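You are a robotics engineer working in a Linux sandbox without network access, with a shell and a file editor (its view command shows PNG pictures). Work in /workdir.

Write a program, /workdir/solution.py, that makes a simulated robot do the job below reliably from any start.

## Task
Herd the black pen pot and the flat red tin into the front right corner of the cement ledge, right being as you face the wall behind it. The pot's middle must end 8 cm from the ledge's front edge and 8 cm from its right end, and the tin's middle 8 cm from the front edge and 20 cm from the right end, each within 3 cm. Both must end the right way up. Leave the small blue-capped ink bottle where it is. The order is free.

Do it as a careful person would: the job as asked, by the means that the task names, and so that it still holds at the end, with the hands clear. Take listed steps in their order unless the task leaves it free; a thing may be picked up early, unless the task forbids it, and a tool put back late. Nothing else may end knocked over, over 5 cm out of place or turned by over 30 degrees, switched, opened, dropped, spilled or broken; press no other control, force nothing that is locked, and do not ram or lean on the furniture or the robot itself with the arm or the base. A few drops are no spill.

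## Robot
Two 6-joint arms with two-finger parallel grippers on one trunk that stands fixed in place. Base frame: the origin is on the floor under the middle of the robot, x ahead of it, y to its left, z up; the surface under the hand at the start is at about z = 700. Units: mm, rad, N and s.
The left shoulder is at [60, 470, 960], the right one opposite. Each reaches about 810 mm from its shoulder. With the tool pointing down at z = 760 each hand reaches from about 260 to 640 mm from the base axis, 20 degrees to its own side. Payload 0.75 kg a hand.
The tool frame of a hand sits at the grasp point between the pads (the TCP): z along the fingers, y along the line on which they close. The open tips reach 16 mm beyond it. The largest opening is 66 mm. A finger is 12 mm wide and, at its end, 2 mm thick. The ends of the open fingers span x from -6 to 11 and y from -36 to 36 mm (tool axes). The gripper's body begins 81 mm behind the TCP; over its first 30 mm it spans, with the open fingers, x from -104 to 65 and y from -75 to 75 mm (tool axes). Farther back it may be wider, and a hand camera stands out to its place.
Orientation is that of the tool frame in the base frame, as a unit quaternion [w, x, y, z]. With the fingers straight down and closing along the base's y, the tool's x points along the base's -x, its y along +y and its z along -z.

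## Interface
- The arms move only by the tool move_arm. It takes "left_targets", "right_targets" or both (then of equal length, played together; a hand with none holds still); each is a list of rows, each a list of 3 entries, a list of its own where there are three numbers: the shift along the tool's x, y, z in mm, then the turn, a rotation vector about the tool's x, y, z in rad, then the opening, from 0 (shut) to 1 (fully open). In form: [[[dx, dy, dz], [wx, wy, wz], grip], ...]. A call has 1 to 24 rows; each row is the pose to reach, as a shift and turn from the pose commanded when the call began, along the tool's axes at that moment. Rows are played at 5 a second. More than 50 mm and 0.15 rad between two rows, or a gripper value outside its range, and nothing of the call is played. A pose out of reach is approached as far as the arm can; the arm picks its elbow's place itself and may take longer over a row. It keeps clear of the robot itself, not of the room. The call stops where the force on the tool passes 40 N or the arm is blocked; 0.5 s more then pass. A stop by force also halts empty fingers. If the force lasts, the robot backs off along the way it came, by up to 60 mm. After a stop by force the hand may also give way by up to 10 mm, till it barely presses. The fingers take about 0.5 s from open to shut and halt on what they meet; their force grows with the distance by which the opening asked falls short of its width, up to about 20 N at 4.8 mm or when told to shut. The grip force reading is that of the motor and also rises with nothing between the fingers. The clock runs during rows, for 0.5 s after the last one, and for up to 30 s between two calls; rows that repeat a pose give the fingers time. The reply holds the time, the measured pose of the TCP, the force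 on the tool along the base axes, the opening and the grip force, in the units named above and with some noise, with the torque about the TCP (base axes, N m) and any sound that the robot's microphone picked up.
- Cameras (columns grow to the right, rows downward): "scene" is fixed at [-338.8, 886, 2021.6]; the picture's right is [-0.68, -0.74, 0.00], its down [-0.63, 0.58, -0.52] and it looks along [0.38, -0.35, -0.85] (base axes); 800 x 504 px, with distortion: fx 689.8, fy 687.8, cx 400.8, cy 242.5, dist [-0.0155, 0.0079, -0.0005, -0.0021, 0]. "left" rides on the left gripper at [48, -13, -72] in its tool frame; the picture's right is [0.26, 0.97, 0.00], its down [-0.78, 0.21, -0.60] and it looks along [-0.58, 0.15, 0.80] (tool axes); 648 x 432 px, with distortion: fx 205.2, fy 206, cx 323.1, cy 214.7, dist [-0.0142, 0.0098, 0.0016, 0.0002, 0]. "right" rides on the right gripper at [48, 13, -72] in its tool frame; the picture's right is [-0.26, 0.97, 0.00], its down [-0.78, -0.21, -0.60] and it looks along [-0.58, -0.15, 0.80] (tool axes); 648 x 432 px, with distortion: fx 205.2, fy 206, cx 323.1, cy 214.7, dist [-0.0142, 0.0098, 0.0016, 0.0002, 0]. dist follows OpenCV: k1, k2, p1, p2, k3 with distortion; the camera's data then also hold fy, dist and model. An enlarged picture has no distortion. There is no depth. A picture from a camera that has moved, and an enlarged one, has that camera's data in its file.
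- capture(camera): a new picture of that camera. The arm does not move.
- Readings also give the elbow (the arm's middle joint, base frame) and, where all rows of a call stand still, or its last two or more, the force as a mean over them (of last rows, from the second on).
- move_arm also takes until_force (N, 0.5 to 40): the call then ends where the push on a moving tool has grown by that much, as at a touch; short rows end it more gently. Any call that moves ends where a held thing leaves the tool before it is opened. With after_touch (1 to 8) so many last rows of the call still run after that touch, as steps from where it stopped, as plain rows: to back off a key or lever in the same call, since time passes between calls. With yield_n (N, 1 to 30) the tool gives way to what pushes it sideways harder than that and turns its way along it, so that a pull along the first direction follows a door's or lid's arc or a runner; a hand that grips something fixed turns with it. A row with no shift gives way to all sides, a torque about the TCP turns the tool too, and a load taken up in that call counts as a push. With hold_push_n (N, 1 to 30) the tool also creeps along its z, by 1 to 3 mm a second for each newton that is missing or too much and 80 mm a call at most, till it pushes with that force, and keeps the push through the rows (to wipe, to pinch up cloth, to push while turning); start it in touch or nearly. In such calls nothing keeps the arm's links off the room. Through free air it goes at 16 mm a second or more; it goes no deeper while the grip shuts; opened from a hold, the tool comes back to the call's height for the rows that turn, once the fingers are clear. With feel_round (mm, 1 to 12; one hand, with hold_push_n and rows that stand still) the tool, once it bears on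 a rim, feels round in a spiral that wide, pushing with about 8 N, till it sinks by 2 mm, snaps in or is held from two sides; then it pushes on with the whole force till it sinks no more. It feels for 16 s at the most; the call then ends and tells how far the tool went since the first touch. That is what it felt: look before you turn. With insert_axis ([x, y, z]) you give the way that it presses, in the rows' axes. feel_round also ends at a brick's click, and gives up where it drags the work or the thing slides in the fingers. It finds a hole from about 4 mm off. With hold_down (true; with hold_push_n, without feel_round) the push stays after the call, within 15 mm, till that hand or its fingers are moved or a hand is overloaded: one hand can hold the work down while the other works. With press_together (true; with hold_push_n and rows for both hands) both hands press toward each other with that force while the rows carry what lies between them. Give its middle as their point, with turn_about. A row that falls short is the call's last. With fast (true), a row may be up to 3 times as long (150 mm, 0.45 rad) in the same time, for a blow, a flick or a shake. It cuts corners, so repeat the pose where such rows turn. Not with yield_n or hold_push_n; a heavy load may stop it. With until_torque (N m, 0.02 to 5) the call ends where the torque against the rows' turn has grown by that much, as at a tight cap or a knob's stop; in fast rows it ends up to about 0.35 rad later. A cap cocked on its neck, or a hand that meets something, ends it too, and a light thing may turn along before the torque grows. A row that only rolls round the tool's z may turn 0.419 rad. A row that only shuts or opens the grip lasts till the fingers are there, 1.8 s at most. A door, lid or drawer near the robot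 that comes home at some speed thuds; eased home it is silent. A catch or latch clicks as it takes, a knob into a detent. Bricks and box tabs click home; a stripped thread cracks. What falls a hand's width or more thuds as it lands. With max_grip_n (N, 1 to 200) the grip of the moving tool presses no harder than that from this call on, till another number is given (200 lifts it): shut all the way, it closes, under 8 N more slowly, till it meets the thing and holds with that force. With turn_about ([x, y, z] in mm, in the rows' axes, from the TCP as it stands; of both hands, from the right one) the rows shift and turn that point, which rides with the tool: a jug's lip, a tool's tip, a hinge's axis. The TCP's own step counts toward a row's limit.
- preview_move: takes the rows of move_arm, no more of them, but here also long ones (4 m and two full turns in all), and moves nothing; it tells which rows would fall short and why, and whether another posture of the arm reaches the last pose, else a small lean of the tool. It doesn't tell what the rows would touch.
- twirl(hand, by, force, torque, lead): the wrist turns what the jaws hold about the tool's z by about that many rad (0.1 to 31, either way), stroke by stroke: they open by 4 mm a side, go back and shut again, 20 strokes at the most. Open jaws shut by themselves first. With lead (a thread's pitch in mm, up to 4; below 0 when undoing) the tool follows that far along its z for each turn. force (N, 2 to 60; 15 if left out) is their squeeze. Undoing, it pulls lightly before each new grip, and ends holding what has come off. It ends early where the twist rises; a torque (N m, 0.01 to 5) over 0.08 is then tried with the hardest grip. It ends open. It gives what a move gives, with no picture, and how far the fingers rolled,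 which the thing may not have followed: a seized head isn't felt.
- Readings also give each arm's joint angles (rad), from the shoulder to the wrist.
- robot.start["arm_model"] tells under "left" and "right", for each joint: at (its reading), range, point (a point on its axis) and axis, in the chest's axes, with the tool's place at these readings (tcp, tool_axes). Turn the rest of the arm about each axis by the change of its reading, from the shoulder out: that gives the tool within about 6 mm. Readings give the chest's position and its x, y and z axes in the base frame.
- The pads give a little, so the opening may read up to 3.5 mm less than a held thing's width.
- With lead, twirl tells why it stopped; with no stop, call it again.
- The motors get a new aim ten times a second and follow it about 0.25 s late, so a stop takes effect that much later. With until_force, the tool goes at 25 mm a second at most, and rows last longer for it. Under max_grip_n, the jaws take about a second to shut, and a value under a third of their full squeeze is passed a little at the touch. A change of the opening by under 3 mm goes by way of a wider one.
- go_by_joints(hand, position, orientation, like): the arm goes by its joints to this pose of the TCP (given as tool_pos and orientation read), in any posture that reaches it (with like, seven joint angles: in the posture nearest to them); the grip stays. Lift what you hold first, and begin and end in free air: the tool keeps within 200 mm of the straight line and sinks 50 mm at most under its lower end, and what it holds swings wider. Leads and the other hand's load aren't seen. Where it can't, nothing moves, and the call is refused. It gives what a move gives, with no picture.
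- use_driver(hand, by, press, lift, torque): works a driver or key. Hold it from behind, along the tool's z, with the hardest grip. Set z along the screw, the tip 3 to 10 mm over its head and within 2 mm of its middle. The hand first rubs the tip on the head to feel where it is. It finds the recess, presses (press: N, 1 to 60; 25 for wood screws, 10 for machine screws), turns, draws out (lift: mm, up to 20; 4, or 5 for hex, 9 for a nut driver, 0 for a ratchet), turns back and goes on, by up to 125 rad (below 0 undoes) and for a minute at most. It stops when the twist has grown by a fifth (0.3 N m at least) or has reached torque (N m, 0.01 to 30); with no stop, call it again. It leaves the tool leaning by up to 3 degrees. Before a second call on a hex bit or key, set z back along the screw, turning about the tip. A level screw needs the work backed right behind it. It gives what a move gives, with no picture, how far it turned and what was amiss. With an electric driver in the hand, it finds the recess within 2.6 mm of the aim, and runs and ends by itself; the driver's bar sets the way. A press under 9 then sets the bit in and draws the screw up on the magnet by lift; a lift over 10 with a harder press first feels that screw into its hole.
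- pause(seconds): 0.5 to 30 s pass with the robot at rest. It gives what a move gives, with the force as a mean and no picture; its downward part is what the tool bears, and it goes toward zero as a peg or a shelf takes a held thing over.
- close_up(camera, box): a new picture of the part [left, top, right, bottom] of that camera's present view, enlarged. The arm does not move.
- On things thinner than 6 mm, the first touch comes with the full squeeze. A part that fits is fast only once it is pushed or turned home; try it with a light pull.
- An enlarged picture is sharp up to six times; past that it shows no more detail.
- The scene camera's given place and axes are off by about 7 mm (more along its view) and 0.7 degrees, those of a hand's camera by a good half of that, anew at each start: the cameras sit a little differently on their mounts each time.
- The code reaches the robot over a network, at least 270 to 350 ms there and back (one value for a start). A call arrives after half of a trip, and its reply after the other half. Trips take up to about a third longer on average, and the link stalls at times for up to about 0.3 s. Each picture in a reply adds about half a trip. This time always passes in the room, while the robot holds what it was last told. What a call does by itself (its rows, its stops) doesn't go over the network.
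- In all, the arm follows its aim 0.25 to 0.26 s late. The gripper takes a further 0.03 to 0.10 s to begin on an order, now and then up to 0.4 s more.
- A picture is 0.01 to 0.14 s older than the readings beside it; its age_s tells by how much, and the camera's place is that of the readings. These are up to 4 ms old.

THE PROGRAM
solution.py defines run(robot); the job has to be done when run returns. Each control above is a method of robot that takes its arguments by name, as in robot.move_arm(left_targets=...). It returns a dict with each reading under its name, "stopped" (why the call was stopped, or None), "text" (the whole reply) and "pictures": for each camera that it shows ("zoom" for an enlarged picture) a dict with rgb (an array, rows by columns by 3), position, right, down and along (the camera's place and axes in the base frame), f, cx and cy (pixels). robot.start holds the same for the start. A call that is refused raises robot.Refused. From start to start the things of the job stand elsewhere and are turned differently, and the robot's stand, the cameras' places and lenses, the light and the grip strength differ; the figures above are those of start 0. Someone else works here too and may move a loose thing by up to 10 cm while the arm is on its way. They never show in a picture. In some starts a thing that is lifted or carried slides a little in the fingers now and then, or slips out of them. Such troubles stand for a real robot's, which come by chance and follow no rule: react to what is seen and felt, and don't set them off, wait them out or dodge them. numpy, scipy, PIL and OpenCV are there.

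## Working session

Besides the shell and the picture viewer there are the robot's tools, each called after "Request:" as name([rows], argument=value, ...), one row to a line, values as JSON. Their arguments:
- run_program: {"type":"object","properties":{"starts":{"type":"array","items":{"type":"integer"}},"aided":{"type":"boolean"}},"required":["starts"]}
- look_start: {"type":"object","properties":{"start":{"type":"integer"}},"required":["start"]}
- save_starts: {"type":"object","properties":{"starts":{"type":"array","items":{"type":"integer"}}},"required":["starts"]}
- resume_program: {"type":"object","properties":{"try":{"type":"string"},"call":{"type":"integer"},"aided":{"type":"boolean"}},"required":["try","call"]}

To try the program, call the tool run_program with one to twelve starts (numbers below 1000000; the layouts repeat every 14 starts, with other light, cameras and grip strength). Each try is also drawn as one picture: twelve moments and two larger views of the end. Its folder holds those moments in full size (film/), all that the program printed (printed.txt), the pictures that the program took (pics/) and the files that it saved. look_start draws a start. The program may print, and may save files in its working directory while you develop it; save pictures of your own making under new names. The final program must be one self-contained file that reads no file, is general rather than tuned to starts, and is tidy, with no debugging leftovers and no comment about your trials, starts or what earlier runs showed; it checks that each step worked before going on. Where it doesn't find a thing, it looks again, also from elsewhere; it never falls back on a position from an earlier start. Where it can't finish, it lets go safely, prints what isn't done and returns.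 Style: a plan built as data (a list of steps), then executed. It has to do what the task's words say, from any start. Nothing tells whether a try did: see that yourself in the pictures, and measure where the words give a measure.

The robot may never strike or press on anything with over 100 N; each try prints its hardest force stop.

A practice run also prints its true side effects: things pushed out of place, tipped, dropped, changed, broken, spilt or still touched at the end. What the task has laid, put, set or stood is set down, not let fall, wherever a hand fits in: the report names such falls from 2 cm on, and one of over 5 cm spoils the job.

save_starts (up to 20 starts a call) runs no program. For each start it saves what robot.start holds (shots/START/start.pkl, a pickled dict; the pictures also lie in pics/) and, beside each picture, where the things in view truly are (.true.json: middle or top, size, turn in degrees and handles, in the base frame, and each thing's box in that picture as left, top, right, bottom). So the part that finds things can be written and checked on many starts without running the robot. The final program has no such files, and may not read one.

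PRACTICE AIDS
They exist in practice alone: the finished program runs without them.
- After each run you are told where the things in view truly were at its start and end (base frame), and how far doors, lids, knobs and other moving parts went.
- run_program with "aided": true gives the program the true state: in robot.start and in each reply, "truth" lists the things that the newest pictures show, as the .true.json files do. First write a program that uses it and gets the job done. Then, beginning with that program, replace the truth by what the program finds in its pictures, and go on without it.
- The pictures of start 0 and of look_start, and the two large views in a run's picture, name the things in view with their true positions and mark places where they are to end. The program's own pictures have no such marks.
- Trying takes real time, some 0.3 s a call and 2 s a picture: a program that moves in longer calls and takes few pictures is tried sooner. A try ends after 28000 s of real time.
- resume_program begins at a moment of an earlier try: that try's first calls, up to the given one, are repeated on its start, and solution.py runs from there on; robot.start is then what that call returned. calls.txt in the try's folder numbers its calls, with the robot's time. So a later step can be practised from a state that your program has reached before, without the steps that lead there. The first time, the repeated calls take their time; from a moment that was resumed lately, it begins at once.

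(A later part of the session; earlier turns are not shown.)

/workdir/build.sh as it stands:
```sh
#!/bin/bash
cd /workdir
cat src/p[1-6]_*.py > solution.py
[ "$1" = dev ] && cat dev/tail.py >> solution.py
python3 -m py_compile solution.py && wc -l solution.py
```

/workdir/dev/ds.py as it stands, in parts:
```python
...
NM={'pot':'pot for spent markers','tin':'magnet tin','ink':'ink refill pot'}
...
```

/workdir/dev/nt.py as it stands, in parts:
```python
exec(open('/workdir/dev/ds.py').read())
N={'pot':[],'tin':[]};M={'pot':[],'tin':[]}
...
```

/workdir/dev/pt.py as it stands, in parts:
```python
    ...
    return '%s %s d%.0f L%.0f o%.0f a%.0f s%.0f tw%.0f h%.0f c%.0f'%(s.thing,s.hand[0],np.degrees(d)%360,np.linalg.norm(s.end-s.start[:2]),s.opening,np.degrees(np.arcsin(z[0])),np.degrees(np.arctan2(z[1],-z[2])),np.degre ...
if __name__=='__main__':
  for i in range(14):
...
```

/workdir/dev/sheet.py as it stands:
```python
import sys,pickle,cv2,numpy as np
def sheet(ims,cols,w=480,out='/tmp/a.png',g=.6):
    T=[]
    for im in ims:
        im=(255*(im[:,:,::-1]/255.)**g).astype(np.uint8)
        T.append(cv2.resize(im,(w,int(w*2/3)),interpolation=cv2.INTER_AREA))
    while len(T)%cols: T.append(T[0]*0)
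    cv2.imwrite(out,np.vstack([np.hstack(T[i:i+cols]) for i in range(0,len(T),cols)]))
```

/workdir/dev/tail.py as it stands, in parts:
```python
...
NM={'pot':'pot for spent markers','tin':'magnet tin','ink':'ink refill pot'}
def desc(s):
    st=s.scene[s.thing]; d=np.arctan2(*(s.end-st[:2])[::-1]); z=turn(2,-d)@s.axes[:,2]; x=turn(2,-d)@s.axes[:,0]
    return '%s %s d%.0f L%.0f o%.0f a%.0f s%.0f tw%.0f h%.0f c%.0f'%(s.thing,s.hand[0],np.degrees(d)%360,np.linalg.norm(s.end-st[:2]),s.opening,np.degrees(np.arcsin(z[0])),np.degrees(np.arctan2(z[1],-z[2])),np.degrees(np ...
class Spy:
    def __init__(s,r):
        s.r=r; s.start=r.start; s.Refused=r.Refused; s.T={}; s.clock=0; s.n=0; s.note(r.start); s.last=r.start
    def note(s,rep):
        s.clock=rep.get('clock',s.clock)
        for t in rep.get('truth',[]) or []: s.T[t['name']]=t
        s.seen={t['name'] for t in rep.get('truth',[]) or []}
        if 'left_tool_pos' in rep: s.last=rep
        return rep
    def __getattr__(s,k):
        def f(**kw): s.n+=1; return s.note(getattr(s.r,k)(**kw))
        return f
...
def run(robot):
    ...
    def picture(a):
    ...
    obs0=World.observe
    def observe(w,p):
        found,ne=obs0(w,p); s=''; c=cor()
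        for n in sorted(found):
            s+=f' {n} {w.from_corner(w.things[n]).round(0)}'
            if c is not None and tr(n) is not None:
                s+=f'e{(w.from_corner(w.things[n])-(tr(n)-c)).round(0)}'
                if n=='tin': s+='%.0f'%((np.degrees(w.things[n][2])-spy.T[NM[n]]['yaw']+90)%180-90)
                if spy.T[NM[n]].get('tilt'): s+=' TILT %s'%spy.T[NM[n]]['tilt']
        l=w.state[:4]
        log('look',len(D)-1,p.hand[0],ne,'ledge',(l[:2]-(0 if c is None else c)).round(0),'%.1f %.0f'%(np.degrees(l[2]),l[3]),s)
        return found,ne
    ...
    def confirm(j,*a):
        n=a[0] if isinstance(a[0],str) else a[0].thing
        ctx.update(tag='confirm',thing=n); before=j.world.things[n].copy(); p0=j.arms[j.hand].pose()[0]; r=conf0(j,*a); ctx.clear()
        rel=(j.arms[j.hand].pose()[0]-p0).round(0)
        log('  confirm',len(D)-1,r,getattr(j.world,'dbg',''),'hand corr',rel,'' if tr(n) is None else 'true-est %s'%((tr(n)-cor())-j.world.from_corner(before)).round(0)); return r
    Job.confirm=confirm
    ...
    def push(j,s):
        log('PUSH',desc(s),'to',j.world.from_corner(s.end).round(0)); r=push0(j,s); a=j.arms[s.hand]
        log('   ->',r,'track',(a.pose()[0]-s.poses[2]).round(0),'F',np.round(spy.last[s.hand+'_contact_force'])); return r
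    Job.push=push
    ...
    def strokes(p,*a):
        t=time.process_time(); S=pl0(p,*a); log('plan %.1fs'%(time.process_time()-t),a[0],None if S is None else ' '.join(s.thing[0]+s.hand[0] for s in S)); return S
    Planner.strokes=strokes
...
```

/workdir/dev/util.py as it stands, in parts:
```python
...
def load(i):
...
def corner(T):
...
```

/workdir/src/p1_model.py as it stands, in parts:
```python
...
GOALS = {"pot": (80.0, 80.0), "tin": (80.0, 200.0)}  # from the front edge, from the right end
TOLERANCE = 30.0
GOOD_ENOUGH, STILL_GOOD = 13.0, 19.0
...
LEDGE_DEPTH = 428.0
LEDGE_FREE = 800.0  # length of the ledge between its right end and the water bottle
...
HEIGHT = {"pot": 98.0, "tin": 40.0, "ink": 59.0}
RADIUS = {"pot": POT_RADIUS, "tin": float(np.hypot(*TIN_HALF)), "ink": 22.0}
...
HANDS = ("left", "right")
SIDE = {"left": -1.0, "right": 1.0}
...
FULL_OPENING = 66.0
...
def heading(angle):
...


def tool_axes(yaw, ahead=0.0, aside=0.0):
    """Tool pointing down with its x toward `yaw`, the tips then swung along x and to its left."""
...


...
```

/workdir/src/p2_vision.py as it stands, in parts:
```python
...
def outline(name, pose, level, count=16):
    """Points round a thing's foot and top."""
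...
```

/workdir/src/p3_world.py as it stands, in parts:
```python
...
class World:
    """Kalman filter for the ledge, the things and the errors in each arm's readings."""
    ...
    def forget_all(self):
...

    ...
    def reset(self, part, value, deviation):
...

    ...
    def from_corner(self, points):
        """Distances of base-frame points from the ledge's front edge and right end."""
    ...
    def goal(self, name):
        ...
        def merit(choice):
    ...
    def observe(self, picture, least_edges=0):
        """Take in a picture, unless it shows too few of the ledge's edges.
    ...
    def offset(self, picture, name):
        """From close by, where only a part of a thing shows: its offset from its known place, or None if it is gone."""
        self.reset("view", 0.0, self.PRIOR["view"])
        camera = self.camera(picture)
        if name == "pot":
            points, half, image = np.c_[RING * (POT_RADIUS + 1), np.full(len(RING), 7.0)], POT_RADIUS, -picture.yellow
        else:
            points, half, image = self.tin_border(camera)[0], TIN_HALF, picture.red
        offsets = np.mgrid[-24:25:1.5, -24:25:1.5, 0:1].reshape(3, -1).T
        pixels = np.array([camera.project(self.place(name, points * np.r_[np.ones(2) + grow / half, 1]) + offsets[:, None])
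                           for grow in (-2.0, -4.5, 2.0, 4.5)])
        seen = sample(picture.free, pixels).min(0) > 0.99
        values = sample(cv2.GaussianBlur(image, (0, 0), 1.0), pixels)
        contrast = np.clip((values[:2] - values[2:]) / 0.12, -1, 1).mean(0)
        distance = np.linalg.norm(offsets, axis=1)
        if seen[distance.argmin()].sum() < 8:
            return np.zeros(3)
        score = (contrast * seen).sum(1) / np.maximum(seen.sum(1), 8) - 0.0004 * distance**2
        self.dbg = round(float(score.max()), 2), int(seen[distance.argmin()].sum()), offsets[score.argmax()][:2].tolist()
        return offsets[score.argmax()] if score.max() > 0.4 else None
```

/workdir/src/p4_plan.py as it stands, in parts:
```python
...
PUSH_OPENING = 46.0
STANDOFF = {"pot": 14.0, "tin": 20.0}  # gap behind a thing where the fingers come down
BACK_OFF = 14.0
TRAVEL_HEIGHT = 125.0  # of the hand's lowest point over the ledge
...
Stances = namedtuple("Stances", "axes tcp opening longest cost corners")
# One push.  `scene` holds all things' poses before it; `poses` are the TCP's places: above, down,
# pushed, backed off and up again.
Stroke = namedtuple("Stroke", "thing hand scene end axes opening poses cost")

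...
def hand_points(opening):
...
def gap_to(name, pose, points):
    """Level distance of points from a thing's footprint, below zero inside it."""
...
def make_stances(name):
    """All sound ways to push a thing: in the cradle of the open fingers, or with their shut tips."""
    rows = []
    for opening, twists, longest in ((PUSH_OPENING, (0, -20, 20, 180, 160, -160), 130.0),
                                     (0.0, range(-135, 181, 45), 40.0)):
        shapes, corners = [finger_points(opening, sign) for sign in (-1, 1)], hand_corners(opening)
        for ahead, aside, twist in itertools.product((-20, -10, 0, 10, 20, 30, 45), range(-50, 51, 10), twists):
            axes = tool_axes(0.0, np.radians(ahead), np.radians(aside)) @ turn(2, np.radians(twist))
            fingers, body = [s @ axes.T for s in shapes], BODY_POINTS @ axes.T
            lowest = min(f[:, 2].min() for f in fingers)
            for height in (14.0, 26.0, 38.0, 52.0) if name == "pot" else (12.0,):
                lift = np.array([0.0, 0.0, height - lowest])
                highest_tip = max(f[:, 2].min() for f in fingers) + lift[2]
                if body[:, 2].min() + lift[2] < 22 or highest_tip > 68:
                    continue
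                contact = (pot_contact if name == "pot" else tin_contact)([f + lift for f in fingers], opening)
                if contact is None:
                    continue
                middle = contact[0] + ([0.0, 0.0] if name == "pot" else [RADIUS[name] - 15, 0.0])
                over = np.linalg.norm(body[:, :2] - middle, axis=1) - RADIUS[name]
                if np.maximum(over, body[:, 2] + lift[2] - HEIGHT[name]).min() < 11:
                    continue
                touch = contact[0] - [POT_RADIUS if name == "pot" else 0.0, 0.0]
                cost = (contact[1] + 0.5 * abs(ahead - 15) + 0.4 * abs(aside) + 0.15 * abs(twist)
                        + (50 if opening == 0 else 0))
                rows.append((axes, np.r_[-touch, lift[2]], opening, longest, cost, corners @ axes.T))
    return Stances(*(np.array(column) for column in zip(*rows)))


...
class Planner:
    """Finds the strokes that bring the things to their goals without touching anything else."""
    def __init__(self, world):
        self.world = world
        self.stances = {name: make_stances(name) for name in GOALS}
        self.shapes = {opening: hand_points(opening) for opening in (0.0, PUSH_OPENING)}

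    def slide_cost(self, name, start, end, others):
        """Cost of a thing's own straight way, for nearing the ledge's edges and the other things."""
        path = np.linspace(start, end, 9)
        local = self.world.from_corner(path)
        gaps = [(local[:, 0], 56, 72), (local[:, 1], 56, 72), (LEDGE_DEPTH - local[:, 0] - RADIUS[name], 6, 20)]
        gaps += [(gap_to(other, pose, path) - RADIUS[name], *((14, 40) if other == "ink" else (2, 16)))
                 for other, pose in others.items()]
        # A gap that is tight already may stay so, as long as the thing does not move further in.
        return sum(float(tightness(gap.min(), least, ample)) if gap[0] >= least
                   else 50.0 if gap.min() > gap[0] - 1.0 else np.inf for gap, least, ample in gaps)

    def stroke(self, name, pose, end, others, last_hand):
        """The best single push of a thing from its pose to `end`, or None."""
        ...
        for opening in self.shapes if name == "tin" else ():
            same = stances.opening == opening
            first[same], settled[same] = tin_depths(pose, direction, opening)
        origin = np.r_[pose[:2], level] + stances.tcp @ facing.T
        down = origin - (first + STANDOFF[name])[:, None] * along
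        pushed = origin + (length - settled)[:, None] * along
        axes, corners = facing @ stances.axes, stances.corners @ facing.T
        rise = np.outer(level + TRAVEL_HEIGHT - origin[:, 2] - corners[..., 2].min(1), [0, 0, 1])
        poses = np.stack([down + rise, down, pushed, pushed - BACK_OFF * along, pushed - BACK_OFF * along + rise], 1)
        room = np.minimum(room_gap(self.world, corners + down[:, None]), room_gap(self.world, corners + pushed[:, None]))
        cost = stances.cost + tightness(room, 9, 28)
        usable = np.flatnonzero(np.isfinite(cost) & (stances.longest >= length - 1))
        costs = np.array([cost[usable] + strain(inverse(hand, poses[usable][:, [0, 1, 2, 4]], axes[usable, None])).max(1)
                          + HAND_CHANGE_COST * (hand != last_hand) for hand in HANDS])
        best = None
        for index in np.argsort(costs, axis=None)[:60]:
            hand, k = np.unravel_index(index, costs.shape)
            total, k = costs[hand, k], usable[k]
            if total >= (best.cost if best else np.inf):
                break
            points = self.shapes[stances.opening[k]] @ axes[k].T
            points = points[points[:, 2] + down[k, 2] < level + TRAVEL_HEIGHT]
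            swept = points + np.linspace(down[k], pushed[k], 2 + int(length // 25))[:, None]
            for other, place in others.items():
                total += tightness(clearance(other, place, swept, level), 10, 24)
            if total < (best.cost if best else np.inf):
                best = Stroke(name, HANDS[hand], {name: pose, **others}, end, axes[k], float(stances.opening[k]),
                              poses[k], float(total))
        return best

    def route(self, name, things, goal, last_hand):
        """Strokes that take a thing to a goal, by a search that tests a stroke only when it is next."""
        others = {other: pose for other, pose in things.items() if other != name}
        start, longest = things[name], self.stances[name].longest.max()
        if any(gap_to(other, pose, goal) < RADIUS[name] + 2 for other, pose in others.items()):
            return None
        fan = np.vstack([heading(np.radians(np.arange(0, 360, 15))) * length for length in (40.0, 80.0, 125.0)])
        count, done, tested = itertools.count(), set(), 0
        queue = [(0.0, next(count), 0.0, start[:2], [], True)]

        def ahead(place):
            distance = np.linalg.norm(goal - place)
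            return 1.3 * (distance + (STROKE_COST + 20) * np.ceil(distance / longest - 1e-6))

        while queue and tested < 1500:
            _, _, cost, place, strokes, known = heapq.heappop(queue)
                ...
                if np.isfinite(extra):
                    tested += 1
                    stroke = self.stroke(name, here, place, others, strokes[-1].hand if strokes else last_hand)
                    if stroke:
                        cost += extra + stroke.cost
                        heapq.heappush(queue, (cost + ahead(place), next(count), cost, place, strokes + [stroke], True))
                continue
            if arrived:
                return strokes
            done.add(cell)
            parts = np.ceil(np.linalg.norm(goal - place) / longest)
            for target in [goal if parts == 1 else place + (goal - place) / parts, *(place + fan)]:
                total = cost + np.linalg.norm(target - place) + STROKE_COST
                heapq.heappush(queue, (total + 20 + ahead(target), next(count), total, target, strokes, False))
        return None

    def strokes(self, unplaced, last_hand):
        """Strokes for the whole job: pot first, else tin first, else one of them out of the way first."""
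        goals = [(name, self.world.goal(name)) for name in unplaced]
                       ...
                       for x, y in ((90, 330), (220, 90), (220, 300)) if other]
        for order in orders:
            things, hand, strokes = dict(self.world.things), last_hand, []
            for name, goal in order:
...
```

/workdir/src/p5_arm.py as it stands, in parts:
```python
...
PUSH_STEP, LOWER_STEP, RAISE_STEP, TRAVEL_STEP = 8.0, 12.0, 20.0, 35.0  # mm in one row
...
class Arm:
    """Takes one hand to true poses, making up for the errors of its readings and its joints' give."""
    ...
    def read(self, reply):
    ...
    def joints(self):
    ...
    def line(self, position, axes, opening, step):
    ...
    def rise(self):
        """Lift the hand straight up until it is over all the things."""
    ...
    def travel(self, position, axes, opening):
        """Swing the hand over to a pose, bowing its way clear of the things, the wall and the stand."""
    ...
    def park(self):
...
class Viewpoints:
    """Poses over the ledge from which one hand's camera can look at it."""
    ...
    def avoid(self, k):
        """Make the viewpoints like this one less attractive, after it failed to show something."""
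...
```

```bash
cd /workdir
python3 - <<'E'
p='/workdir/src/p3_world.py'; s=open(p).read()
s=s.replace('''        if seen[distance.argmin()].sum() < 8:
            return np.zeros(3)
        score = (contrast * seen).sum(1) / np.maximum(seen.sum(1), 8) - 0.0004 * distance**2
''','''        expected = seen[distance.argmin()].sum()
        if expected < 8:
            return np.zeros(3)
        score = (contrast * seen).sum(1) / np.maximum(seen.sum(1), 0.8 * expected) - 0.0004 * distance**2
''').replace("if score.max() > 0.4 else None","if score.max() > 0.45 else None")
open(p,'w').write(s)
p='/workdir/src/p4_plan.py'; s=open(p).read()
s=s.replace("BACK_OFF = 14.0","BACK_OFF = 17.0")
s=s.replace('''# One push.  `scene` holds all things' poses before it; `poses` are the TCP's places: above, down,
# pushed, backed off and up again.
Stroke = namedtuple("Stroke", "thing hand scene end axes opening poses cost")''','''# One push.  `scene` holds all things' poses before it; `above`, `down` and `pushed` are places of the TCP.
Stroke = namedtuple("Stroke", "thing hand scene end stance axes opening above down pushed cost")''')
s=s.replace("poses = np.stack([down + rise, down, pushed, pushed - BACK_OFF * along, pushed - BACK_OFF * along + rise], 1)","poses = np.stack([down + rise, down, pushed, pushed - BACK_OFF * along + rise], 1)")
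s=s.replace("poses[usable][:, [0, 1, 2, 4]]","poses[usable]")
s=s.replace("end, axes[k], float(stances.opening[k]),\n                              poses[k], float(total))","end, k, axes[k], float(stances.opening[k]),\n                              *poses[k, :3], float(total))")
s=s.replace('''                cost = (contact[1] + 0.5 * abs(ahead - 15) + 0.4 * abs(aside) + 0.15 * abs(twist)
                        + (50 if opening == 0 else 0))
''','''                looks_away = ahead < -15 and abs(twist) < 90
                cost = (contact[1] + 0.5 * abs(ahead - 15) + 0.4 * abs(aside) + 0.15 * abs(twist)
                        + 50 * (opening == 0) + 40 * looks_away)
''')
s=s.replace('''    def slide_cost(''','''    def distrust(self, stroke):
        """Use the way the hand was held in this stroke less readily from now on."""
        stances = self.stances[stroke.thing]
        alike = np.einsum("kij,ij->k", stances.axes, stances.axes[stroke.stance]) > 2.95
        stances.cost[alike] += 60.0

    def slide_cost(''')
open(p,'w').write(s)
E
cat > src/p6_job.py <<'E'
# ---------------------------------------------------------------- the job, as steps

Step = namedtuple("Step", "action arguments")

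MOST_PLANS, MOST_STROKES, MOST_LOOKS = 90, 30, 10
# Poses of the right hand that show all the ledge's edges, mirrored for the left one: the TCP's x and y,
# then yaw, ahead and aside in degrees.
SURVEY = [(305, -30, 180, 18, 0), (380, -100, 250, 0, 5), (330, -90, 180, 10, 0), (370, -20, 140, 10, 0),
          (350, -60, 220, 15, 0), (320, -120, 150, 15, 0)]


class Job:
    """Builds the list of steps that are left to do.  Each step tells whether the rest of the list still holds."""

    def __init__(self, robot):
        self.world = World()
        self.planner = Planner(self.world)
        self.arms = {hand: Arm(robot, hand, self.world) for hand in HANDS}
        self.views = {hand: Viewpoints(hand, robot.start["pictures"][hand]) for hand in HANDS}
        self.hand = "right"  # the hand at work; the other one is parked
        self.surveyed = set()  # hands whose errors have been measured against the ledge
        self.seen_by = {}  # thing: the hand that has had a good look at it where it now stands
        self.expected = {}  # thing: where to look for it first
        self.not_found = set()
        self.placed = set()  # things that have been near their goals
        self.checked = False  # whether the last thing done was to measure both things together
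        self.trim = np.zeros(3)  # by how much the present stroke is shifted, as seen from close by
        self.strokes = self.doubts = 0

    def miss(self, name):
        return float(np.linalg.norm(self.world.things[name][:2] - self.world.goal(name)))

    def unplaced(self):
        """Things that are still to be pushed; one that has been near its goal is judged less strictly."""
        self.placed.update(name for name in GOALS if self.miss(name) < GOOD_ENOUGH)
        return [name for name in GOALS if self.miss(name) > (STILL_GOOD if name in self.placed else GOOD_ENOUGH)]

    def forget(self, name, expected=None):
        if name in self.world.known:
            self.expected[name] = self.world.things[name][:2] if expected is None else expected
        self.world.known.discard(name)
        self.seen_by.pop(name, None)

    # ------------------------------------------------------------ plans

    def plan(self):
        """The steps from here on; none when the job is done or nothing more can be done."""
        if self.not_found - {"ink"}:
            return []
        if not self.surveyed:
            return [Step(self.take, ("right",))]
        missing = [name for name in HEIGHT if name not in self.world.known | self.not_found]
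        if missing:
            return [Step(self.find, (name,)) for name in missing]
        unplaced = self.unplaced() if self.strokes < MOST_STROKES else []
        steps = [step for stroke in self.planner.strokes(unplaced, self.hand) for step in self.stroke_steps(stroke)]
        return steps + [Step(self.check, ())] if steps or not self.checked else []

    def stroke_steps(self, stroke):
        """Come down behind a thing, in stages and watching it; push; withdraw; see where it has got to."""
        just_over = stroke.above - [0.0, 0.0, HEIGHT["pot"] - HEIGHT[stroke.thing]]
        stages = [stroke.down] if stroke.thing == "pot" else [just_over, stroke.down]
        steps = [Step(self.take, (stroke.hand,)), Step(self.measure, (stroke,)),
                 Step(self.approach, (stroke,)), Step(self.confirm, (stroke,))]
        for place in stages:
            steps += [Step(self.lower, (stroke, place)), Step(self.confirm, (stroke,))]
        return steps + [Step(self.push, (stroke,)), Step(self.withdraw, (stroke,)),
                        Step(self.find, (stroke.thing,)), Step(self.review, (stroke,))]

    # ------------------------------------------------------------ steps that look

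    def take(self, hand):
        """Work on with this hand: park the other one, and survey the ledge when it is first used."""
        if not all(arm.park() for other, arm in self.arms.items() if other != hand):
            return False
        self.hand = hand
        if hand in self.surveyed:
            return True
        side = SIDE[hand]
        for poses in (SURVEY, SURVEY[::-1]):
            good = 0
            for x, y, yaw, ahead, aside in poses:
                axes = tool_axes(*np.radians([side * yaw, ahead, side * aside]))
                good += self.look(np.array([x, side * y, 1000.0]), axes, least_edges=3)[1] == 3
                if good == 2:
                    self.surveyed.add(hand)
                    return False
            if self.surveyed:
                self.world.reset(hand, 0.0, World.PRIOR[hand])
            else:
                self.world.forget_all()
        self.not_found.add("ledge")
        return False

    def look(self, position, axes, least_edges=0):
        """Take in a picture from a pose.  Returns the names of the things found and the count of ledge edges."""
        arm = self.arms[self.hand]
        self.checked = False
        if not arm.travel(position, axes, FULL_OPENING):
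            return set(), 0
        found, edges = self.world.observe(arm.picture(), least_edges)
        self.not_found -= found
        for name in found:
            self.seen_by.pop(name, None)
        return found, edges

    def look_from_best(self, gain):
        """Look from the viewpoint with the best gain, and forget what should have shown there but did not."""
        views, world = self.views[self.hand], self.world
        shown = sum(views.quality(world, name, pose) for name, pose in world.things.items())
        k = (2 * gain + 0.15 * shown + views.merit(world, self.arms[self.hand].joints())).argmax()
        found, edges = self.look(views.places[k], views.turns[k])
        for name, pose in world.things.items():
            quality = views.quality(world, name, pose)[k]
            if name in found and quality > 0.4:
                self.seen_by[name] = self.hand
            elif name not in found and quality > 0.7:
                self.forget(name)
        return k, found, edges

    def find(self, name):
        """Look for a thing where it should be, then round there, then all over the ledge."""
        world = self.world
        if name in world.known:
            return True
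        cells = np.mgrid[40:LEDGE_DEPTH:70, 40:LEDGE_FREE - 100:70, 0:1].reshape(3, -1).T
        places, chance = world.place("ledge", cells)[:, :2], np.ones(len(cells))
        if name in self.expected:
            chance += 30 * np.exp(-0.5 * (np.linalg.norm(places - self.expected[name], axis=1) / 70) ** 2)
            places, chance = np.vstack([places, self.expected[name]]), np.r_[chance, 4 * chance.sum()]
        quality = {hand: np.array([views.quality(world, name, place) for place in places]).T
                   for hand, views in self.views.items()}
        for _ in range(MOST_LOOKS):
            gains = {hand: quality[hand] @ chance for hand in HANDS}
            self.take(max(HANDS, key=lambda hand: gains[hand].max() * (2.0 if hand == self.hand else 1.0)))
            if name in world.known or "ledge" in self.not_found:
                return False
            k, found, _ = self.look_from_best(gains[self.hand] / gains[self.hand].max())
            if name in found:
                return True
            chance *= 1 - 0.9 * np.sqrt(quality[self.hand][k])
            self.views[self.hand].avoid(k)
        self.not_found.add(name)
        return False

    def measure(self, stroke):
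        """Have the pushing hand's own camera tell that all stands as the stroke was planned for."""
        name = stroke.thing
        if name in self.world.known and self.seen_by.get(name) != stroke.hand:
            self.look_from_best(self.views[self.hand].quality(self.world, name, self.world.things[name]))
            self.seen_by[name] = stroke.hand
        things = self.world.things
        return things.keys() == stroke.scene.keys() and all(np.allclose(things[n], stroke.scene[n]) for n in things)

    def confirm(self, stroke):
        """See from close by that the thing is still in front of the fingers, and trim the stroke to it."""
        offset = self.world.offset(self.arms[stroke.hand].picture(), stroke.thing)
        if offset is not None and np.linalg.norm(offset - self.trim) < 16:
            self.trim = offset
            return True
        print(f"The {stroke.thing} is not where it was seen; looking again.")
        return self.break_off(stroke)

    def review(self, stroke):
        """See that the thing went where it was pushed."""
        if np.linalg.norm(self.world.things[stroke.thing][:2] - stroke.end) < 25:
            return True
        self.planner.distrust(stroke)
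        return False

    def check(self):
        """Measure both things in one picture, with the hands well clear of them."""
        views, world = self.views["right"], self.world
        if not (self.take("right") and world.known >= set(GOALS)):
            return False
        k, found, edges = self.look_from_best(np.prod([views.quality(world, n, world.things[n]) for n in GOALS], 0))
        self.checked = found >= set(GOALS) and edges >= 2
        if not self.checked:
            views.avoid(k)
        return self.checked

    # ------------------------------------------------------------ steps that push

    def approach(self, stroke):
        self.trim, self.checked = np.zeros(3), False
        return self.arms[stroke.hand].travel(stroke.above, stroke.axes, stroke.opening) or self.break_off(stroke)

    def lower(self, stroke, place):
        return (self.arms[stroke.hand].line(place + self.trim, stroke.axes, stroke.opening, LOWER_STEP)
                or self.break_off(stroke))

    def break_off(self, stroke):
        """Give up a stroke before its push; if that happens again, the next one is made in another way."""
        self.doubts += 1
        if self.doubts > 1:
            self.planner.distrust(stroke)
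        self.forget(stroke.thing)
        self.arms[stroke.hand].rise()
        return False

    def push(self, stroke):
        self.strokes, self.doubts = self.strokes + 1, 0
        if self.miss(stroke.thing) < TOLERANCE:
            self.placed.add(stroke.thing)
        self.forget(stroke.thing, stroke.end)
        if not self.arms[stroke.hand].line(stroke.pushed + self.trim, stroke.axes, stroke.opening, PUSH_STEP):
            print(f"The push on the {stroke.thing} fell short.")
        return True

    def withdraw(self, stroke):
        arm, back = self.arms[stroke.hand], stroke.down - stroke.pushed
        arm.line(arm.pose()[0] + back * BACK_OFF / np.linalg.norm(back), stroke.axes, stroke.opening, PUSH_STEP)
        return arm.rise()

    def report(self):
        for name in sorted(self.not_found):
            print(f"The {name} was not found.")
        for name in GOALS:
            if name not in self.world.known or "ledge" in self.not_found:
                print(f"Not done: the {name}'s place is not known.")
                continue
            front, right = self.world.from_corner(self.world.things[name])
            verdict = "Done" if self.miss(name) <= TOLERANCE else "Not done"
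            print(f"{verdict}: the {name} is {front:.0f} mm from the front edge and {right:.0f} mm from the right end.")


def run(robot):
    job = Job(robot)
    for _ in range(MOST_PLANS):
        steps = job.plan()
        if not steps:
            break
        for step in steps:
            if not step.action(*step.arguments):
                break
    for arm in job.arms.values():
        arm.rise()
    job.report()
E
python3 - <<'E'
p='/workdir/src/p4_plan.py'; s=open(p).read()
s=s.replace('''            else:
                return strokes
        return None
''','''            else:
                return strokes
        return []
''')
open(p,'w').write(s)
p='/workdir/dev/tail.py'; s=open(p).read()
s=s.replace("s.poses[1]","s.down").replace("s.poses[2]","s.pushed-j.trim").replace("def observe(w,p):\n        found,ne=obs0(w,p)","def observe(w,p,*a):\n        found,ne=obs0(w,p,*a)")
s=s.replace("p0=j.arms[j.hand].pose()[0]; ","j.world.dbg=None; ").replace("        rel=(j.arms[j.hand].pose()[0]-p0).round(0)\n","").replace("'hand corr',rel,","")
s=s.replace("None if S is None else","None if not S else")
open(p,'w').write(s)
E
cat > dev/mc.py <<'E'
exec(open('/workdir/dev/ds.py').read())
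from util import load
t=open('/workdir/dev/tail.py').read(); exec(t[t.index('def desc'):t.index('class Spy')])
w=World(); P=Planner(w)
LAY=[]
for i in range(14):
    s,T=load(i); th={n:np.array(T[NM[n]]['centre'][:2]) for n in NM}; th['tin']=np.r_[th['tin'],np.radians(T[NM['tin']]['yaw'])]; LAY.append((corner(T),th))
def put(c,th):
    w.state[:2]=c; w.known=set(th)
    for n in th: w.state[w.index[n]]=th[n]
def valid(c,th,n,edge=50,gap=6):
    l=th[n][:2]-c; pts=outline(n,th[n],700)
    if n=='tin': pts=np.linspace(pts[:4],np.roll(pts[:4],1,0),10).reshape(-1,3)
    if min(l)<edge or pts[:,0].max()-c[0]>428-gap: return False
    return all(gap_to(o,th[o],pts).min()>gap for o in th if o!=n)
def case(seed,n):
    rng=np.random.default_rng(seed); c,th0=LAY[seed%14]
    while True:
        th={k:v.copy() for k,v in th0.items()}; th[n][:2]+=heading(rng.uniform(0,6.283))*rng.uniform(50,100)
        if valid(c,th,n): return c,th
if __name__=='__main__':
    n=sys.argv[1]; T=[]; bad=0
    for seed in range(int(sys.argv[2]),int(sys.argv[3])):
        c,th=case(seed,n); put(c,th); t=time.time(); S=P.strokes(['pot','tin'],'right'); T.append(time.time()-t)
        if not S or T[-1]>8: bad+=not S; print(seed,seed%14,c,'%.0fs'%T[-1],len(S),{k:(v[:2]-c).round().tolist() for k,v in th.items()},flush=True)
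    print('bad',bad,'of',len(T),'time',np.percentile(T,[50,90,100]).round(1))
E
export OMP_NUM_THREADS=1 OPENBLAS_NUM_THREADS=1; (timeout 550 python3 dev/mc.py pot 0 280 > /tmp/o1 2>&1 & timeout 550 python3 dev/mc.py tin 0 280 > /tmp/o2 2>&1; wait); cat /tmp/o1; echo; cat /tmp/o2
```

```text
17 3 [ 230.  -150.5] 2s 0 {'pot': [379.0, 138.0], 'tin': [194.0, 238.0], 'ink': [300.0, 322.0]}
75 5 [ 230.  -149.5] 1s 0 {'pot': [360.0, 352.0], 'tin': [195.0, 348.0], 'ink': [354.0, 420.0]}
115 3 [ 230.  -150.5] 1s 0 {'pot': [379.0, 141.0], 'tin': [194.0, 238.0], 'ink': [300.0, 322.0]}
185 3 [ 230.  -150.5] 3s 0 {'pot': [379.0, 146.0], 'tin': [194.0, 238.0], 'ink': [300.0, 322.0]}
194 12 [ 280.  -250.5] 2s 0 {'pot': [382.0, 328.0], 'tin': [95.0, 452.0], 'ink': [300.0, 532.0]}
bad 5 of 280 time [0.1 1.4 6.6]

41 13 [ 280.  -249.5] 4s 0 {'pot': [191.0, 54.0], 'tin': [270.0, 183.0], 'ink': [300.0, 264.0]}
242 4 [ 280.  -150.5] 2s 0 {'pot': [169.0, 90.0], 'tin': [227.0, 423.0], 'ink': [245.0, 420.0]}
bad 2 of 280 time [0.1 0.8 5.3]
```

```bash
cd /workdir
cat > /tmp/t.py <<'E'
__name__='x'
exec(open('/workdir/dev/mc.py').read())
s,T=load(0); print([(j['range']) for j in s['arm_model']['right']['joints']] if 'joints' in s['arm_model']['right'] else s['arm_model']['right'])
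t0=tightness
for f in (1,.6,.3):
    tightness=lambda g,l,a: t0(g,l*f if l<50 else l,a)
    for n,seed in (('pot',17),('pot',75),('pot',115),('pot',185),('pot',194),('tin',41)):
        c,th=case(seed,n); put(c,th); t=time.time(); S=P.strokes(['pot','tin'],'right')
        print(f,seed,'%.0fs'%(time.time()-t),len(S),' | '.join(map(desc,S[:3])))
E
python3 /tmp/t.py
```

```text
{'at': [1.08158, 0.46304, 0.0, 1.26257, 0.0014, 1.42995, 1.07896], 'range': [[-3.05433, 3.05433], [-1.81514, 1.22173], [0.0, 0.0], [0.03491, 3.10669], [-3.05433, 3.05433], [-1.8326, 2.19911], [-3.05433, 3.05433]], 'point': [[60.0, -470.0, -48.0], [60.0, -470.0, 0.0], [60.0, -470.0, 0.0], [148.0, -304.7, 241.8], [240.9, -130.3, 211.0], [287.3, -43.0, 195.5], [286.5, -44.3, 90.8]], 'axis': [[0.0, 0.0, 1.0], [-0.8827, 0.47, 0.0], [0.0, 0.0, 0.0], [-0.8827, 0.47, 0.0], [0.4644, 0.8721, -0.1542], [-0.8826, 0.4702, 0.0014], [-0.0078, -0.0116, -0.9999]], 'slides': [False, False, False, False, False, False, False], 'tcp': [285.9, -45.4, -4.2], 'tool_axes': [[-1.0, -0.0015, 0.007], [-0.0015, 0.9999, -0.0116], [-0.007, -0.0116, -0.9999]]}
1 17 4s 0 
1 75 1s 0 
1 115 2s 0 
1 185 4s 0 
1 194 2s 0 
1 41 4s 0 
0.6 17 2s 8 pot r d105 L40 o0 a30 s-40 tw-90 h42 c150 | pot l d255 L80 o46 a30 s30 tw4 h63 c191 | pot r d120 L80 o46 a30 s-40 tw-160 h44 c184
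0.6 75 4s 0 
0.6 115 2s 0 
0.6 185 2s 9 pot l d270 L40 o46 a30 s30 tw4 h63 c142 | pot r d105 L40 o0 a30 s-40 tw-90 h42 c207 | pot l d255 L40 o46 a30 s30 tw4 h63 c188
0.6 194 1s 0 
0.6 41 4s 0 
0.3 17 3s 8 pot r d105 L40 o0 a30 s-40 tw-90 h42 c146 | pot l d255 L80 o46 a30 s30 tw4 h63 c185 | pot r d120 L80 o46 a30 s-40 tw-160 h44 c180
0.3 75 1s 7 pot l d270 L40 o46 a45 s30 tw-3 h63 c157 | pot l d255 L80 o46 a20 s20 tw13 h60 c85 | pot l d225 L125 o46 a-10 s20 tw22 h48 c132
0.3 115 1s 0 
0.3 185 2s 8 pot l d270 L40 o46 a30 s30 tw4 h63 c141 | pot r d105 L80 o46 a30 s-40 tw-160 h44 c195 | pot l d255 L80 o46 a30 s30 tw4 h63 c159
0.3 194 2s 0 
0.3 41 6s 0 
```

```bash
cd /workdir
python3 - <<'E'
p='/workdir/src/p4_plan.py'; s=open(p).read()
s=s.replace('''        self.shapes = {opening: hand_points(opening) for opening in (0.0, PUSH_OPENING)}
''','''        self.shapes = {opening: hand_points(opening) for opening in (0.0, PUSH_OPENING)}
        self.caution = 1.0  # scales the least gaps; lowered only where there is no other way
''')
s=s.replace('''        gaps = [(local[:, 0], 56, 72), (local[:, 1], 56, 72), (LEDGE_DEPTH - local[:, 0] - RADIUS[name], 6, 20)]
        gaps += [(gap_to(other, pose, path) - RADIUS[name], *((14, 40) if other == "ink" else (2, 16)))
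                 for other, pose in others.items()]
''','''        gaps = [(local[:, 0], 56, 72), (local[:, 1], 56, 72),
                (LEDGE_DEPTH - local[:, 0] - RADIUS[name], 6 * self.caution, 20)]
        for other, pose in others.items():
            least, ample = (14, 40) if other == "ink" else (2, 16)
            gaps.append((gap_to(other, pose, path) - RADIUS[name], least * self.caution, ample))
''')
s=s.replace("tightness(room, 9, 28)","tightness(room, 9 * self.caution, 28)").replace("swept, level), 10, 24)","swept, level), 10 * self.caution, 24)")
s=s.replace('''        fan = np.vstack([heading(np.radians(np.arange(0, 360, 15))) * length for length in (40.0, 80.0, 125.0)])
''','''        directions = heading(np.radians(np.arange(0, 360, 15 if self.caution == 1 else 7.5)))
        fan = np.vstack([directions * length for length in (40.0, 80.0, 125.0)])
''')
s=s.replace('''        for order in orders:
            things, hand''','''        for self.caution, order in itertools.product((1.0, 0.6, 0.3), orders):
            things, hand''')
open(p,'w').write(s)
E
sed -i 's/^        for self.caution, order in itertools.product((1.0, 0.6, 0.3), orders):/        for caution, order in itertools.product((1.0, 0.6, 0.3), orders):\n            self.caution = caution/' src/p4_plan.py
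cat > /tmp/t.py <<'E'
__name__='x'
exec(open('/workdir/dev/mc.py').read())
for n,seed in (('pot',17),('pot',75),('pot',115),('pot',185),('pot',194),('tin',41)):
        c,th=case(seed,n); put(c,th); t=time.time(); S=P.strokes(['pot','tin'],'right')
        print(seed,P.caution,'%.0fs'%(time.time()-t),len(S),' | '.join(map(desc,S[:3])))
E
python3 /tmp/t.py; ./build.sh dev
```

```text
17 0.6 9s 8 pot r d105 L40 o0 a30 s-40 tw-90 h42 c150 | pot l d255 L80 o46 a30 s30 tw4 h63 c191 | pot r d113 L80 o46 a30 s-50 tw24 h47 c147
75 0.6 4s 8 pot l d285 L80 o46 a0 s20 tw-161 h61 c202 | pot l d262 L125 o46 a30 s30 tw4 h63 c105 | pot l d248 L40 o0 a20 s40 tw-13 h41 c127
115 0.6 7s 8 pot r d113 L40 o46 a30 s-50 tw-156 h47 c142 | pot l d262 L80 o46 a30 s30 tw4 h63 c138 | pot r d113 L80 o46 a30 s-50 tw24 h47 c157
185 0.6 6s 8 pot l d270 L40 o46 a30 s30 tw4 h63 c142 | pot r d105 L40 o0 a30 s-40 tw-90 h42 c207 | pot r d113 L40 o0 a20 s-40 tw13 h41 c135
194 0.3 8s 0 
41 0.3 25s 0 
1395 solution.py
```

Request:
run_program(starts=[14,21,26,28,29,30,31,32], aided=true)

```text
start 14: the program ran to its end; ended at 162 s after 77 calls; force stops 0; side effects: none; picture: runs/015_start14/film.png
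truly, at the start (base frame, mm): pot for spent markers middle [357.0, 99.0, 749.0], turned 174.0 degrees; cement ledge top [444.0, 419.0, 700.0], turned -90.0 degrees; magnet tin middle [326.0, 326.0, 717.0], turned 79.0 degrees; magnet tin lid middle [326.0, 327.0, 740.0], turned to -0.0 degrees (shut 0.0, open 105.0); refill pot cap middle [530.0, 403.0, 752.0], turned -90.0 degrees; ink refill pot middle [530.0, 403.0, 728.0], turned -90.0 degrees
truly, at the end (base frame, mm): pot for spent markers middle [306.0, -70.0, 749.0], turned 165.0 degrees; cement ledge top [444.0, 419.0, 700.0], turned -90.0 degrees; magnet tin middle [308.0, 53.0, 717.0], turned 71.0 degrees; magnet tin lid middle [308.0, 54.0, 740.0], turned to -0.0 degrees (shut 0.0, open 105.0); refill pot cap middle [530.0, 403.0, 752.0], turned -90.0 degrees; ink refill pot middle [530.0, 403.0, 728.0], turned -90.0 degrees
truly, parts that move: magnet tin lid turns from 0 (shut) to 105 (open) degrees: -0 at the start, -0 to -0 on the way, -0 at the end
The pot is not where it was seen; looking again.
Done: the pot is 73 mm from the front edge and 78 mm from the right end.
Done: the tin is 74 mm from the front edge and 200 mm from the right end.
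clock 161.4 calls 77

start 21: the program ran to its end; ended at 180 s after 86 calls; force stops 0; side effects: none; picture: runs/015_start21/film.png
truly, at the start (base frame, mm): pot for spent markers middle [516.0, 248.0, 749.0], turned 139.0 degrees; cement ledge top [444.0, 419.0, 700.0], turned -90.0 degrees; magnet tin middle [396.0, 369.0, 717.0], turned 163.0 degrees; magnet tin lid middle [395.0, 369.0, 740.0], turned to -0.0 degrees (shut 0.0, open 105.0); refill pot cap middle [530.0, 433.0, 752.0], turned -90.0 degrees; ink refill pot middle [530.0, 433.0, 728.0], turned -90.0 degrees; water cooler bottle middle [490.0, 800.0, 942.0], turned -90.0 degrees
truly, at the end (base frame, mm): pot for spent markers middle [308.0, -68.0, 749.0], turned 118.0 degrees; cement ledge top [444.0, 419.0, 700.0], turned -90.0 degrees; magnet tin middle [310.0, 50.0, 717.0], turned 165.0 degrees; magnet tin lid middle [309.0, 50.0, 740.0], turned to -0.0 degrees (shut 0.0, open 105.0); refill pot cap middle [530.0, 433.0, 752.0], turned -90.0 degrees; ink refill pot middle [530.0, 433.0, 728.0], turned -90.0 degrees; water cooler bottle middle [490.0, 800.0, 942.0], turned -90.0 degrees
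truly, parts that move: magnet tin lid turns from 0 (shut) to 105 (open) degrees: -0 at the start, -0 to -0 on the way, -0 at the end
Done: the pot is 78 mm from the front edge and 81 mm from the right end.
Done: the tin is 79 mm from the front edge and 200 mm from the right end.
clock 179.6 calls 86

start 26: the program ran to its end; ended at 201 s after 98 calls; force stops 0; side effects: none; picture: runs/015_start26/film.png
truly, at the start (base frame, mm): pot for spent markers middle [600.0, 148.0, 749.0], turned 15.0 degrees; cement ledge top [494.0, 320.0, 700.0], turned -90.0 degrees; magnet tin middle [375.0, 201.0, 717.0], turned -38.0 degrees; refill pot cap middle [580.0, 282.0, 752.0], turned -90.0 degrees; magnet tin lid middle [376.0, 200.0, 740.0], turned to -0.0 degrees (shut 0.0, open 105.0); ink refill pot middle [580.0, 282.0, 728.0], turned -90.0 degrees
truly, at the end (base frame, mm): pot for spent markers middle [360.0, -169.0, 749.0], turned 12.0 degrees; cement ledge top [494.0, 320.0, 700.0], turned -90.0 degrees; magnet tin middle [365.0, -45.0, 717.0], turned -50.0 degrees; magnet tin lid middle [366.0, -46.0, 740.0], turned to -0.0 degrees (shut 0.0, open 105.0); water cooler bottle middle [540.0, 700.0, 942.0], turned -90.0 degrees; refill pot cap middle [580.0, 282.0, 752.0], turned -90.0 degrees; ink refill pot middle [580.0, 282.0, 728.0], turned -90.0 degrees
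truly, parts that move: magnet tin lid turns from 0 (shut) to 105 (open) degrees: -0 at the start, -0 to -0 on the way, -0 at the end
The pot is not where it was seen; looking again.
Done: the pot is 81 mm from the front edge and 79 mm from the right end.
Done: the tin is 86 mm from the front edge and 203 mm from the right end.
clock 200.3 calls 98

start 28: the program ran to its end; ended at 171 s after 82 calls; force stops 0; side effects: none; picture: runs/015_start28/film.png
truly, at the start (base frame, mm): pot for spent markers middle [357.0, 99.0, 749.0], turned 174.0 degrees; cement ledge top [444.0, 420.0, 700.0], turned -90.0 degrees; magnet tin middle [326.0, 326.0, 717.0], turned 79.0 degrees; refill pot cap middle [530.0, 403.0, 752.0], turned -90.0 degrees; magnet tin lid middle [326.0, 327.0, 740.0], turned to -0.0 degrees (shut 0.0, open 105.0); ink refill pot middle [530.0, 403.0, 728.0], turned -90.0 degrees; water cooler bottle middle [490.0, 800.0, 942.0], turned -90.0 degrees
truly, at the end (base frame, mm): pot for spent markers middle [307.0, -70.0, 749.0], turned 157.0 degrees; cement ledge top [444.0, 420.0, 700.0], turned -90.0 degrees; magnet tin middle [316.0, 46.0, 717.0], turned 70.0 degrees; magnet tin lid middle [316.0, 47.0, 740.0], turned to -0.0 degrees (shut 0.0, open 105.0); refill pot cap middle [530.0, 403.0, 752.0], turned -90.0 degrees; ink refill pot middle [530.0, 403.0, 728.0], turned -90.0 degrees
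truly, parts that move: magnet tin lid turns from 0 (shut) to 105 (open) degrees: -0 at the start, -0 to -0 on the way, -0 at the end
The pot is not where it was seen; looking again.
Done: the pot is 76 mm from the front edge and 78 mm from the right end.
Done: the tin is 85 mm from the front edge and 195 mm from the right end.
clock 170.3 calls 82

start 29: the program ran to its end; ended at 113 s after 55 calls; force stops 0; side effects: none; picture: runs/015_start29/film.png
truly, at the start (base frame, mm): pot for spent markers middle [380.0, -94.0, 749.0], turned -115.0 degrees; cement ledge top [444.0, 319.0, 700.0], turned -90.0 degrees; magnet tin middle [410.0, 151.0, 717.0], turned 115.0 degrees; magnet tin lid middle [410.0, 152.0, 740.0], turned to -0.0 degrees (shut 0.0, open 105.0); refill pot cap middle [568.0, 170.0, 752.0], turned -90.0 degrees; ink refill pot middle [568.0, 170.0, 728.0], turned -90.0 degrees
truly, at the end (base frame, mm): pot for spent markers middle [313.0, -164.0, 749.0], turned -113.0 degrees; cement ledge top [444.0, 319.0, 700.0], turned -90.0 degrees; magnet tin middle [308.0, -47.0, 717.0], turned 78.0 degrees; magnet tin lid middle [308.0, -46.0, 740.0], turned to -0.0 degrees (shut 0.0, open 105.0); water cooler bottle middle [490.0, 700.0, 942.0], turned -90.0 degrees; refill pot cap middle [568.0, 170.0, 752.0], turned -90.0 degrees
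truly, parts that move: magnet tin lid turns from 0 (shut) to 105 (open) degrees: -0 at the start, -0 to -0 on the way, -0 at the end
Done: the pot is 82 mm from the front edge and 84 mm from the right end.
Done: the tin is 76 mm from the front edge and 203 mm from the right end.
clock 112.8 calls 55

start 30: the program ran to its end; ended at 128 s after 63 calls; force stops 0; side effects: none; picture: runs/015_start30/film.png
truly, at the start (base frame, mm): pot for spent markers middle [516.0, -58.0, 749.0], turned -45.0 degrees; cement ledge top [444.0, 370.0, 700.0], turned -90.0 degrees; magnet tin middle [421.0, 102.0, 717.0], turned 55.0 degrees; magnet tin lid middle [422.0, 103.0, 740.0], turned to -0.0 degrees (shut 0.0, open 105.0); refill pot cap middle [530.0, 189.0, 752.0], turned -90.0 degrees; ink refill pot middle [530.0, 189.0, 728.0], turned -90.0 degrees
truly, at the end (base frame, mm): pot for spent markers middle [318.0, -114.0, 749.0], turned -46.0 degrees; cement ledge top [444.0, 370.0, 700.0], turned -90.0 degrees; magnet tin middle [316.0, 9.0, 717.0], turned 42.0 degrees; magnet tin lid middle [317.0, 9.0, 740.0], turned to -0.0 degrees (shut 0.0, open 105.0); refill pot cap middle [530.0, 189.0, 752.0], turned -90.0 degrees; water cooler bottle middle [490.0, 750.0, 942.0], turned -90.0 degrees; ink refill pot middle [530.0, 189.0, 728.0], turned -90.0 degrees
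truly, parts that move: magnet tin lid turns from 0 (shut) to 105 (open) degrees: -0 at the start, -0 to -0 on the way, -0 at the end
Done: the pot is 87 mm from the front edge and 83 mm from the right end.
Done: the tin is 87 mm from the front edge and 208 mm from the right end.
clock 127.4 calls 63

start 31: the program ran to its end; ended at 188 s after 86 calls; force stops 0; side effects: none; picture: runs/015_start31/film.png
truly, at the start (base frame, mm): pot for spent markers middle [594.0, -80.0, 749.0], turned -65.0 degrees; cement ledge top [444.0, 419.0, 700.0], turned -90.0 degrees; magnet tin middle [424.0, 87.0, 717.0], turned -57.0 degrees; magnet tin lid middle [425.0, 86.0, 740.0], turned to -0.0 degrees (shut 0.0, open 105.0); refill pot cap middle [530.0, 171.0, 752.0], turned -90.0 degrees; ink refill pot middle [530.0, 171.0, 728.0], turned -90.0 degrees
truly, at the end (base frame, mm): pot for spent markers middle [318.0, -68.0, 749.0], turned -63.0 degrees; cement ledge top [444.0, 419.0, 700.0], turned -90.0 degrees; magnet tin middle [310.0, 50.0, 717.0], turned -50.0 degrees; magnet tin lid middle [311.0, 49.0, 740.0], turned to -0.0 degrees (shut 0.0, open 105.0); refill pot cap middle [530.0, 171.0, 752.0], turned -90.0 degrees; ink refill pot middle [530.0, 171.0, 728.0], turned -90.0 degrees; water cooler bottle middle [490.0, 800.0, 942.0], turned -90.0 degrees
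truly, parts that move: magnet tin lid turns from 0 (shut) to 105 (open) degrees: -0 at the start, -0 to -0 on the way, -0 at the end
Done: the pot is 88 mm from the front edge and 81 mm from the right end.
Done: the tin is 79 mm from the front edge and 200 mm from the right end.
clock 187.0 calls 86

start 32: the program ran to its end; ended at 111 s after 53 calls; force stops 0; side effects: none; picture: runs/015_start32/film.png
truly, at the start (base frame, mm): pot for spent markers middle [449.0, -60.0, 749.0], turned 87.0 degrees; cement ledge top [494.0, 419.0, 700.0], turned -90.0 degrees; magnet tin middle [427.0, 224.0, 717.0], turned 79.0 degrees; magnet tin lid middle [427.0, 225.0, 740.0], turned to -0.0 degrees (shut 0.0, open 105.0); refill pot cap middle [525.0, 270.0, 752.0], turned -90.0 degrees; ink refill pot middle [525.0, 270.0, 728.0], turned -90.0 degrees
truly, at the end (base frame, mm): pot for spent markers middle [364.0, -67.0, 749.0], turned 86.0 degrees; cement ledge top [494.0, 419.0, 700.0], turned -90.0 degrees; magnet tin middle [366.0, 56.0, 717.0], turned 55.0 degrees; magnet tin lid middle [366.0, 57.0, 740.0], turned to -0.0 degrees (shut 0.0, open 105.0); refill pot cap middle [525.0, 270.0, 752.0], turned -90.0 degrees; ink refill pot middle [525.0, 270.0, 728.0], turned -90.0 degrees
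truly, parts that move: magnet tin lid turns from 0 (shut) to 105 (open) degrees: -0 at the start, -0 to -0 on the way, -0 at the end
Done: the pot is 85 mm from the front edge and 82 mm from the right end.
Done: the tin is 86 mm from the front edge and 206 mm from the right end.
clock 110.4 calls 53
```

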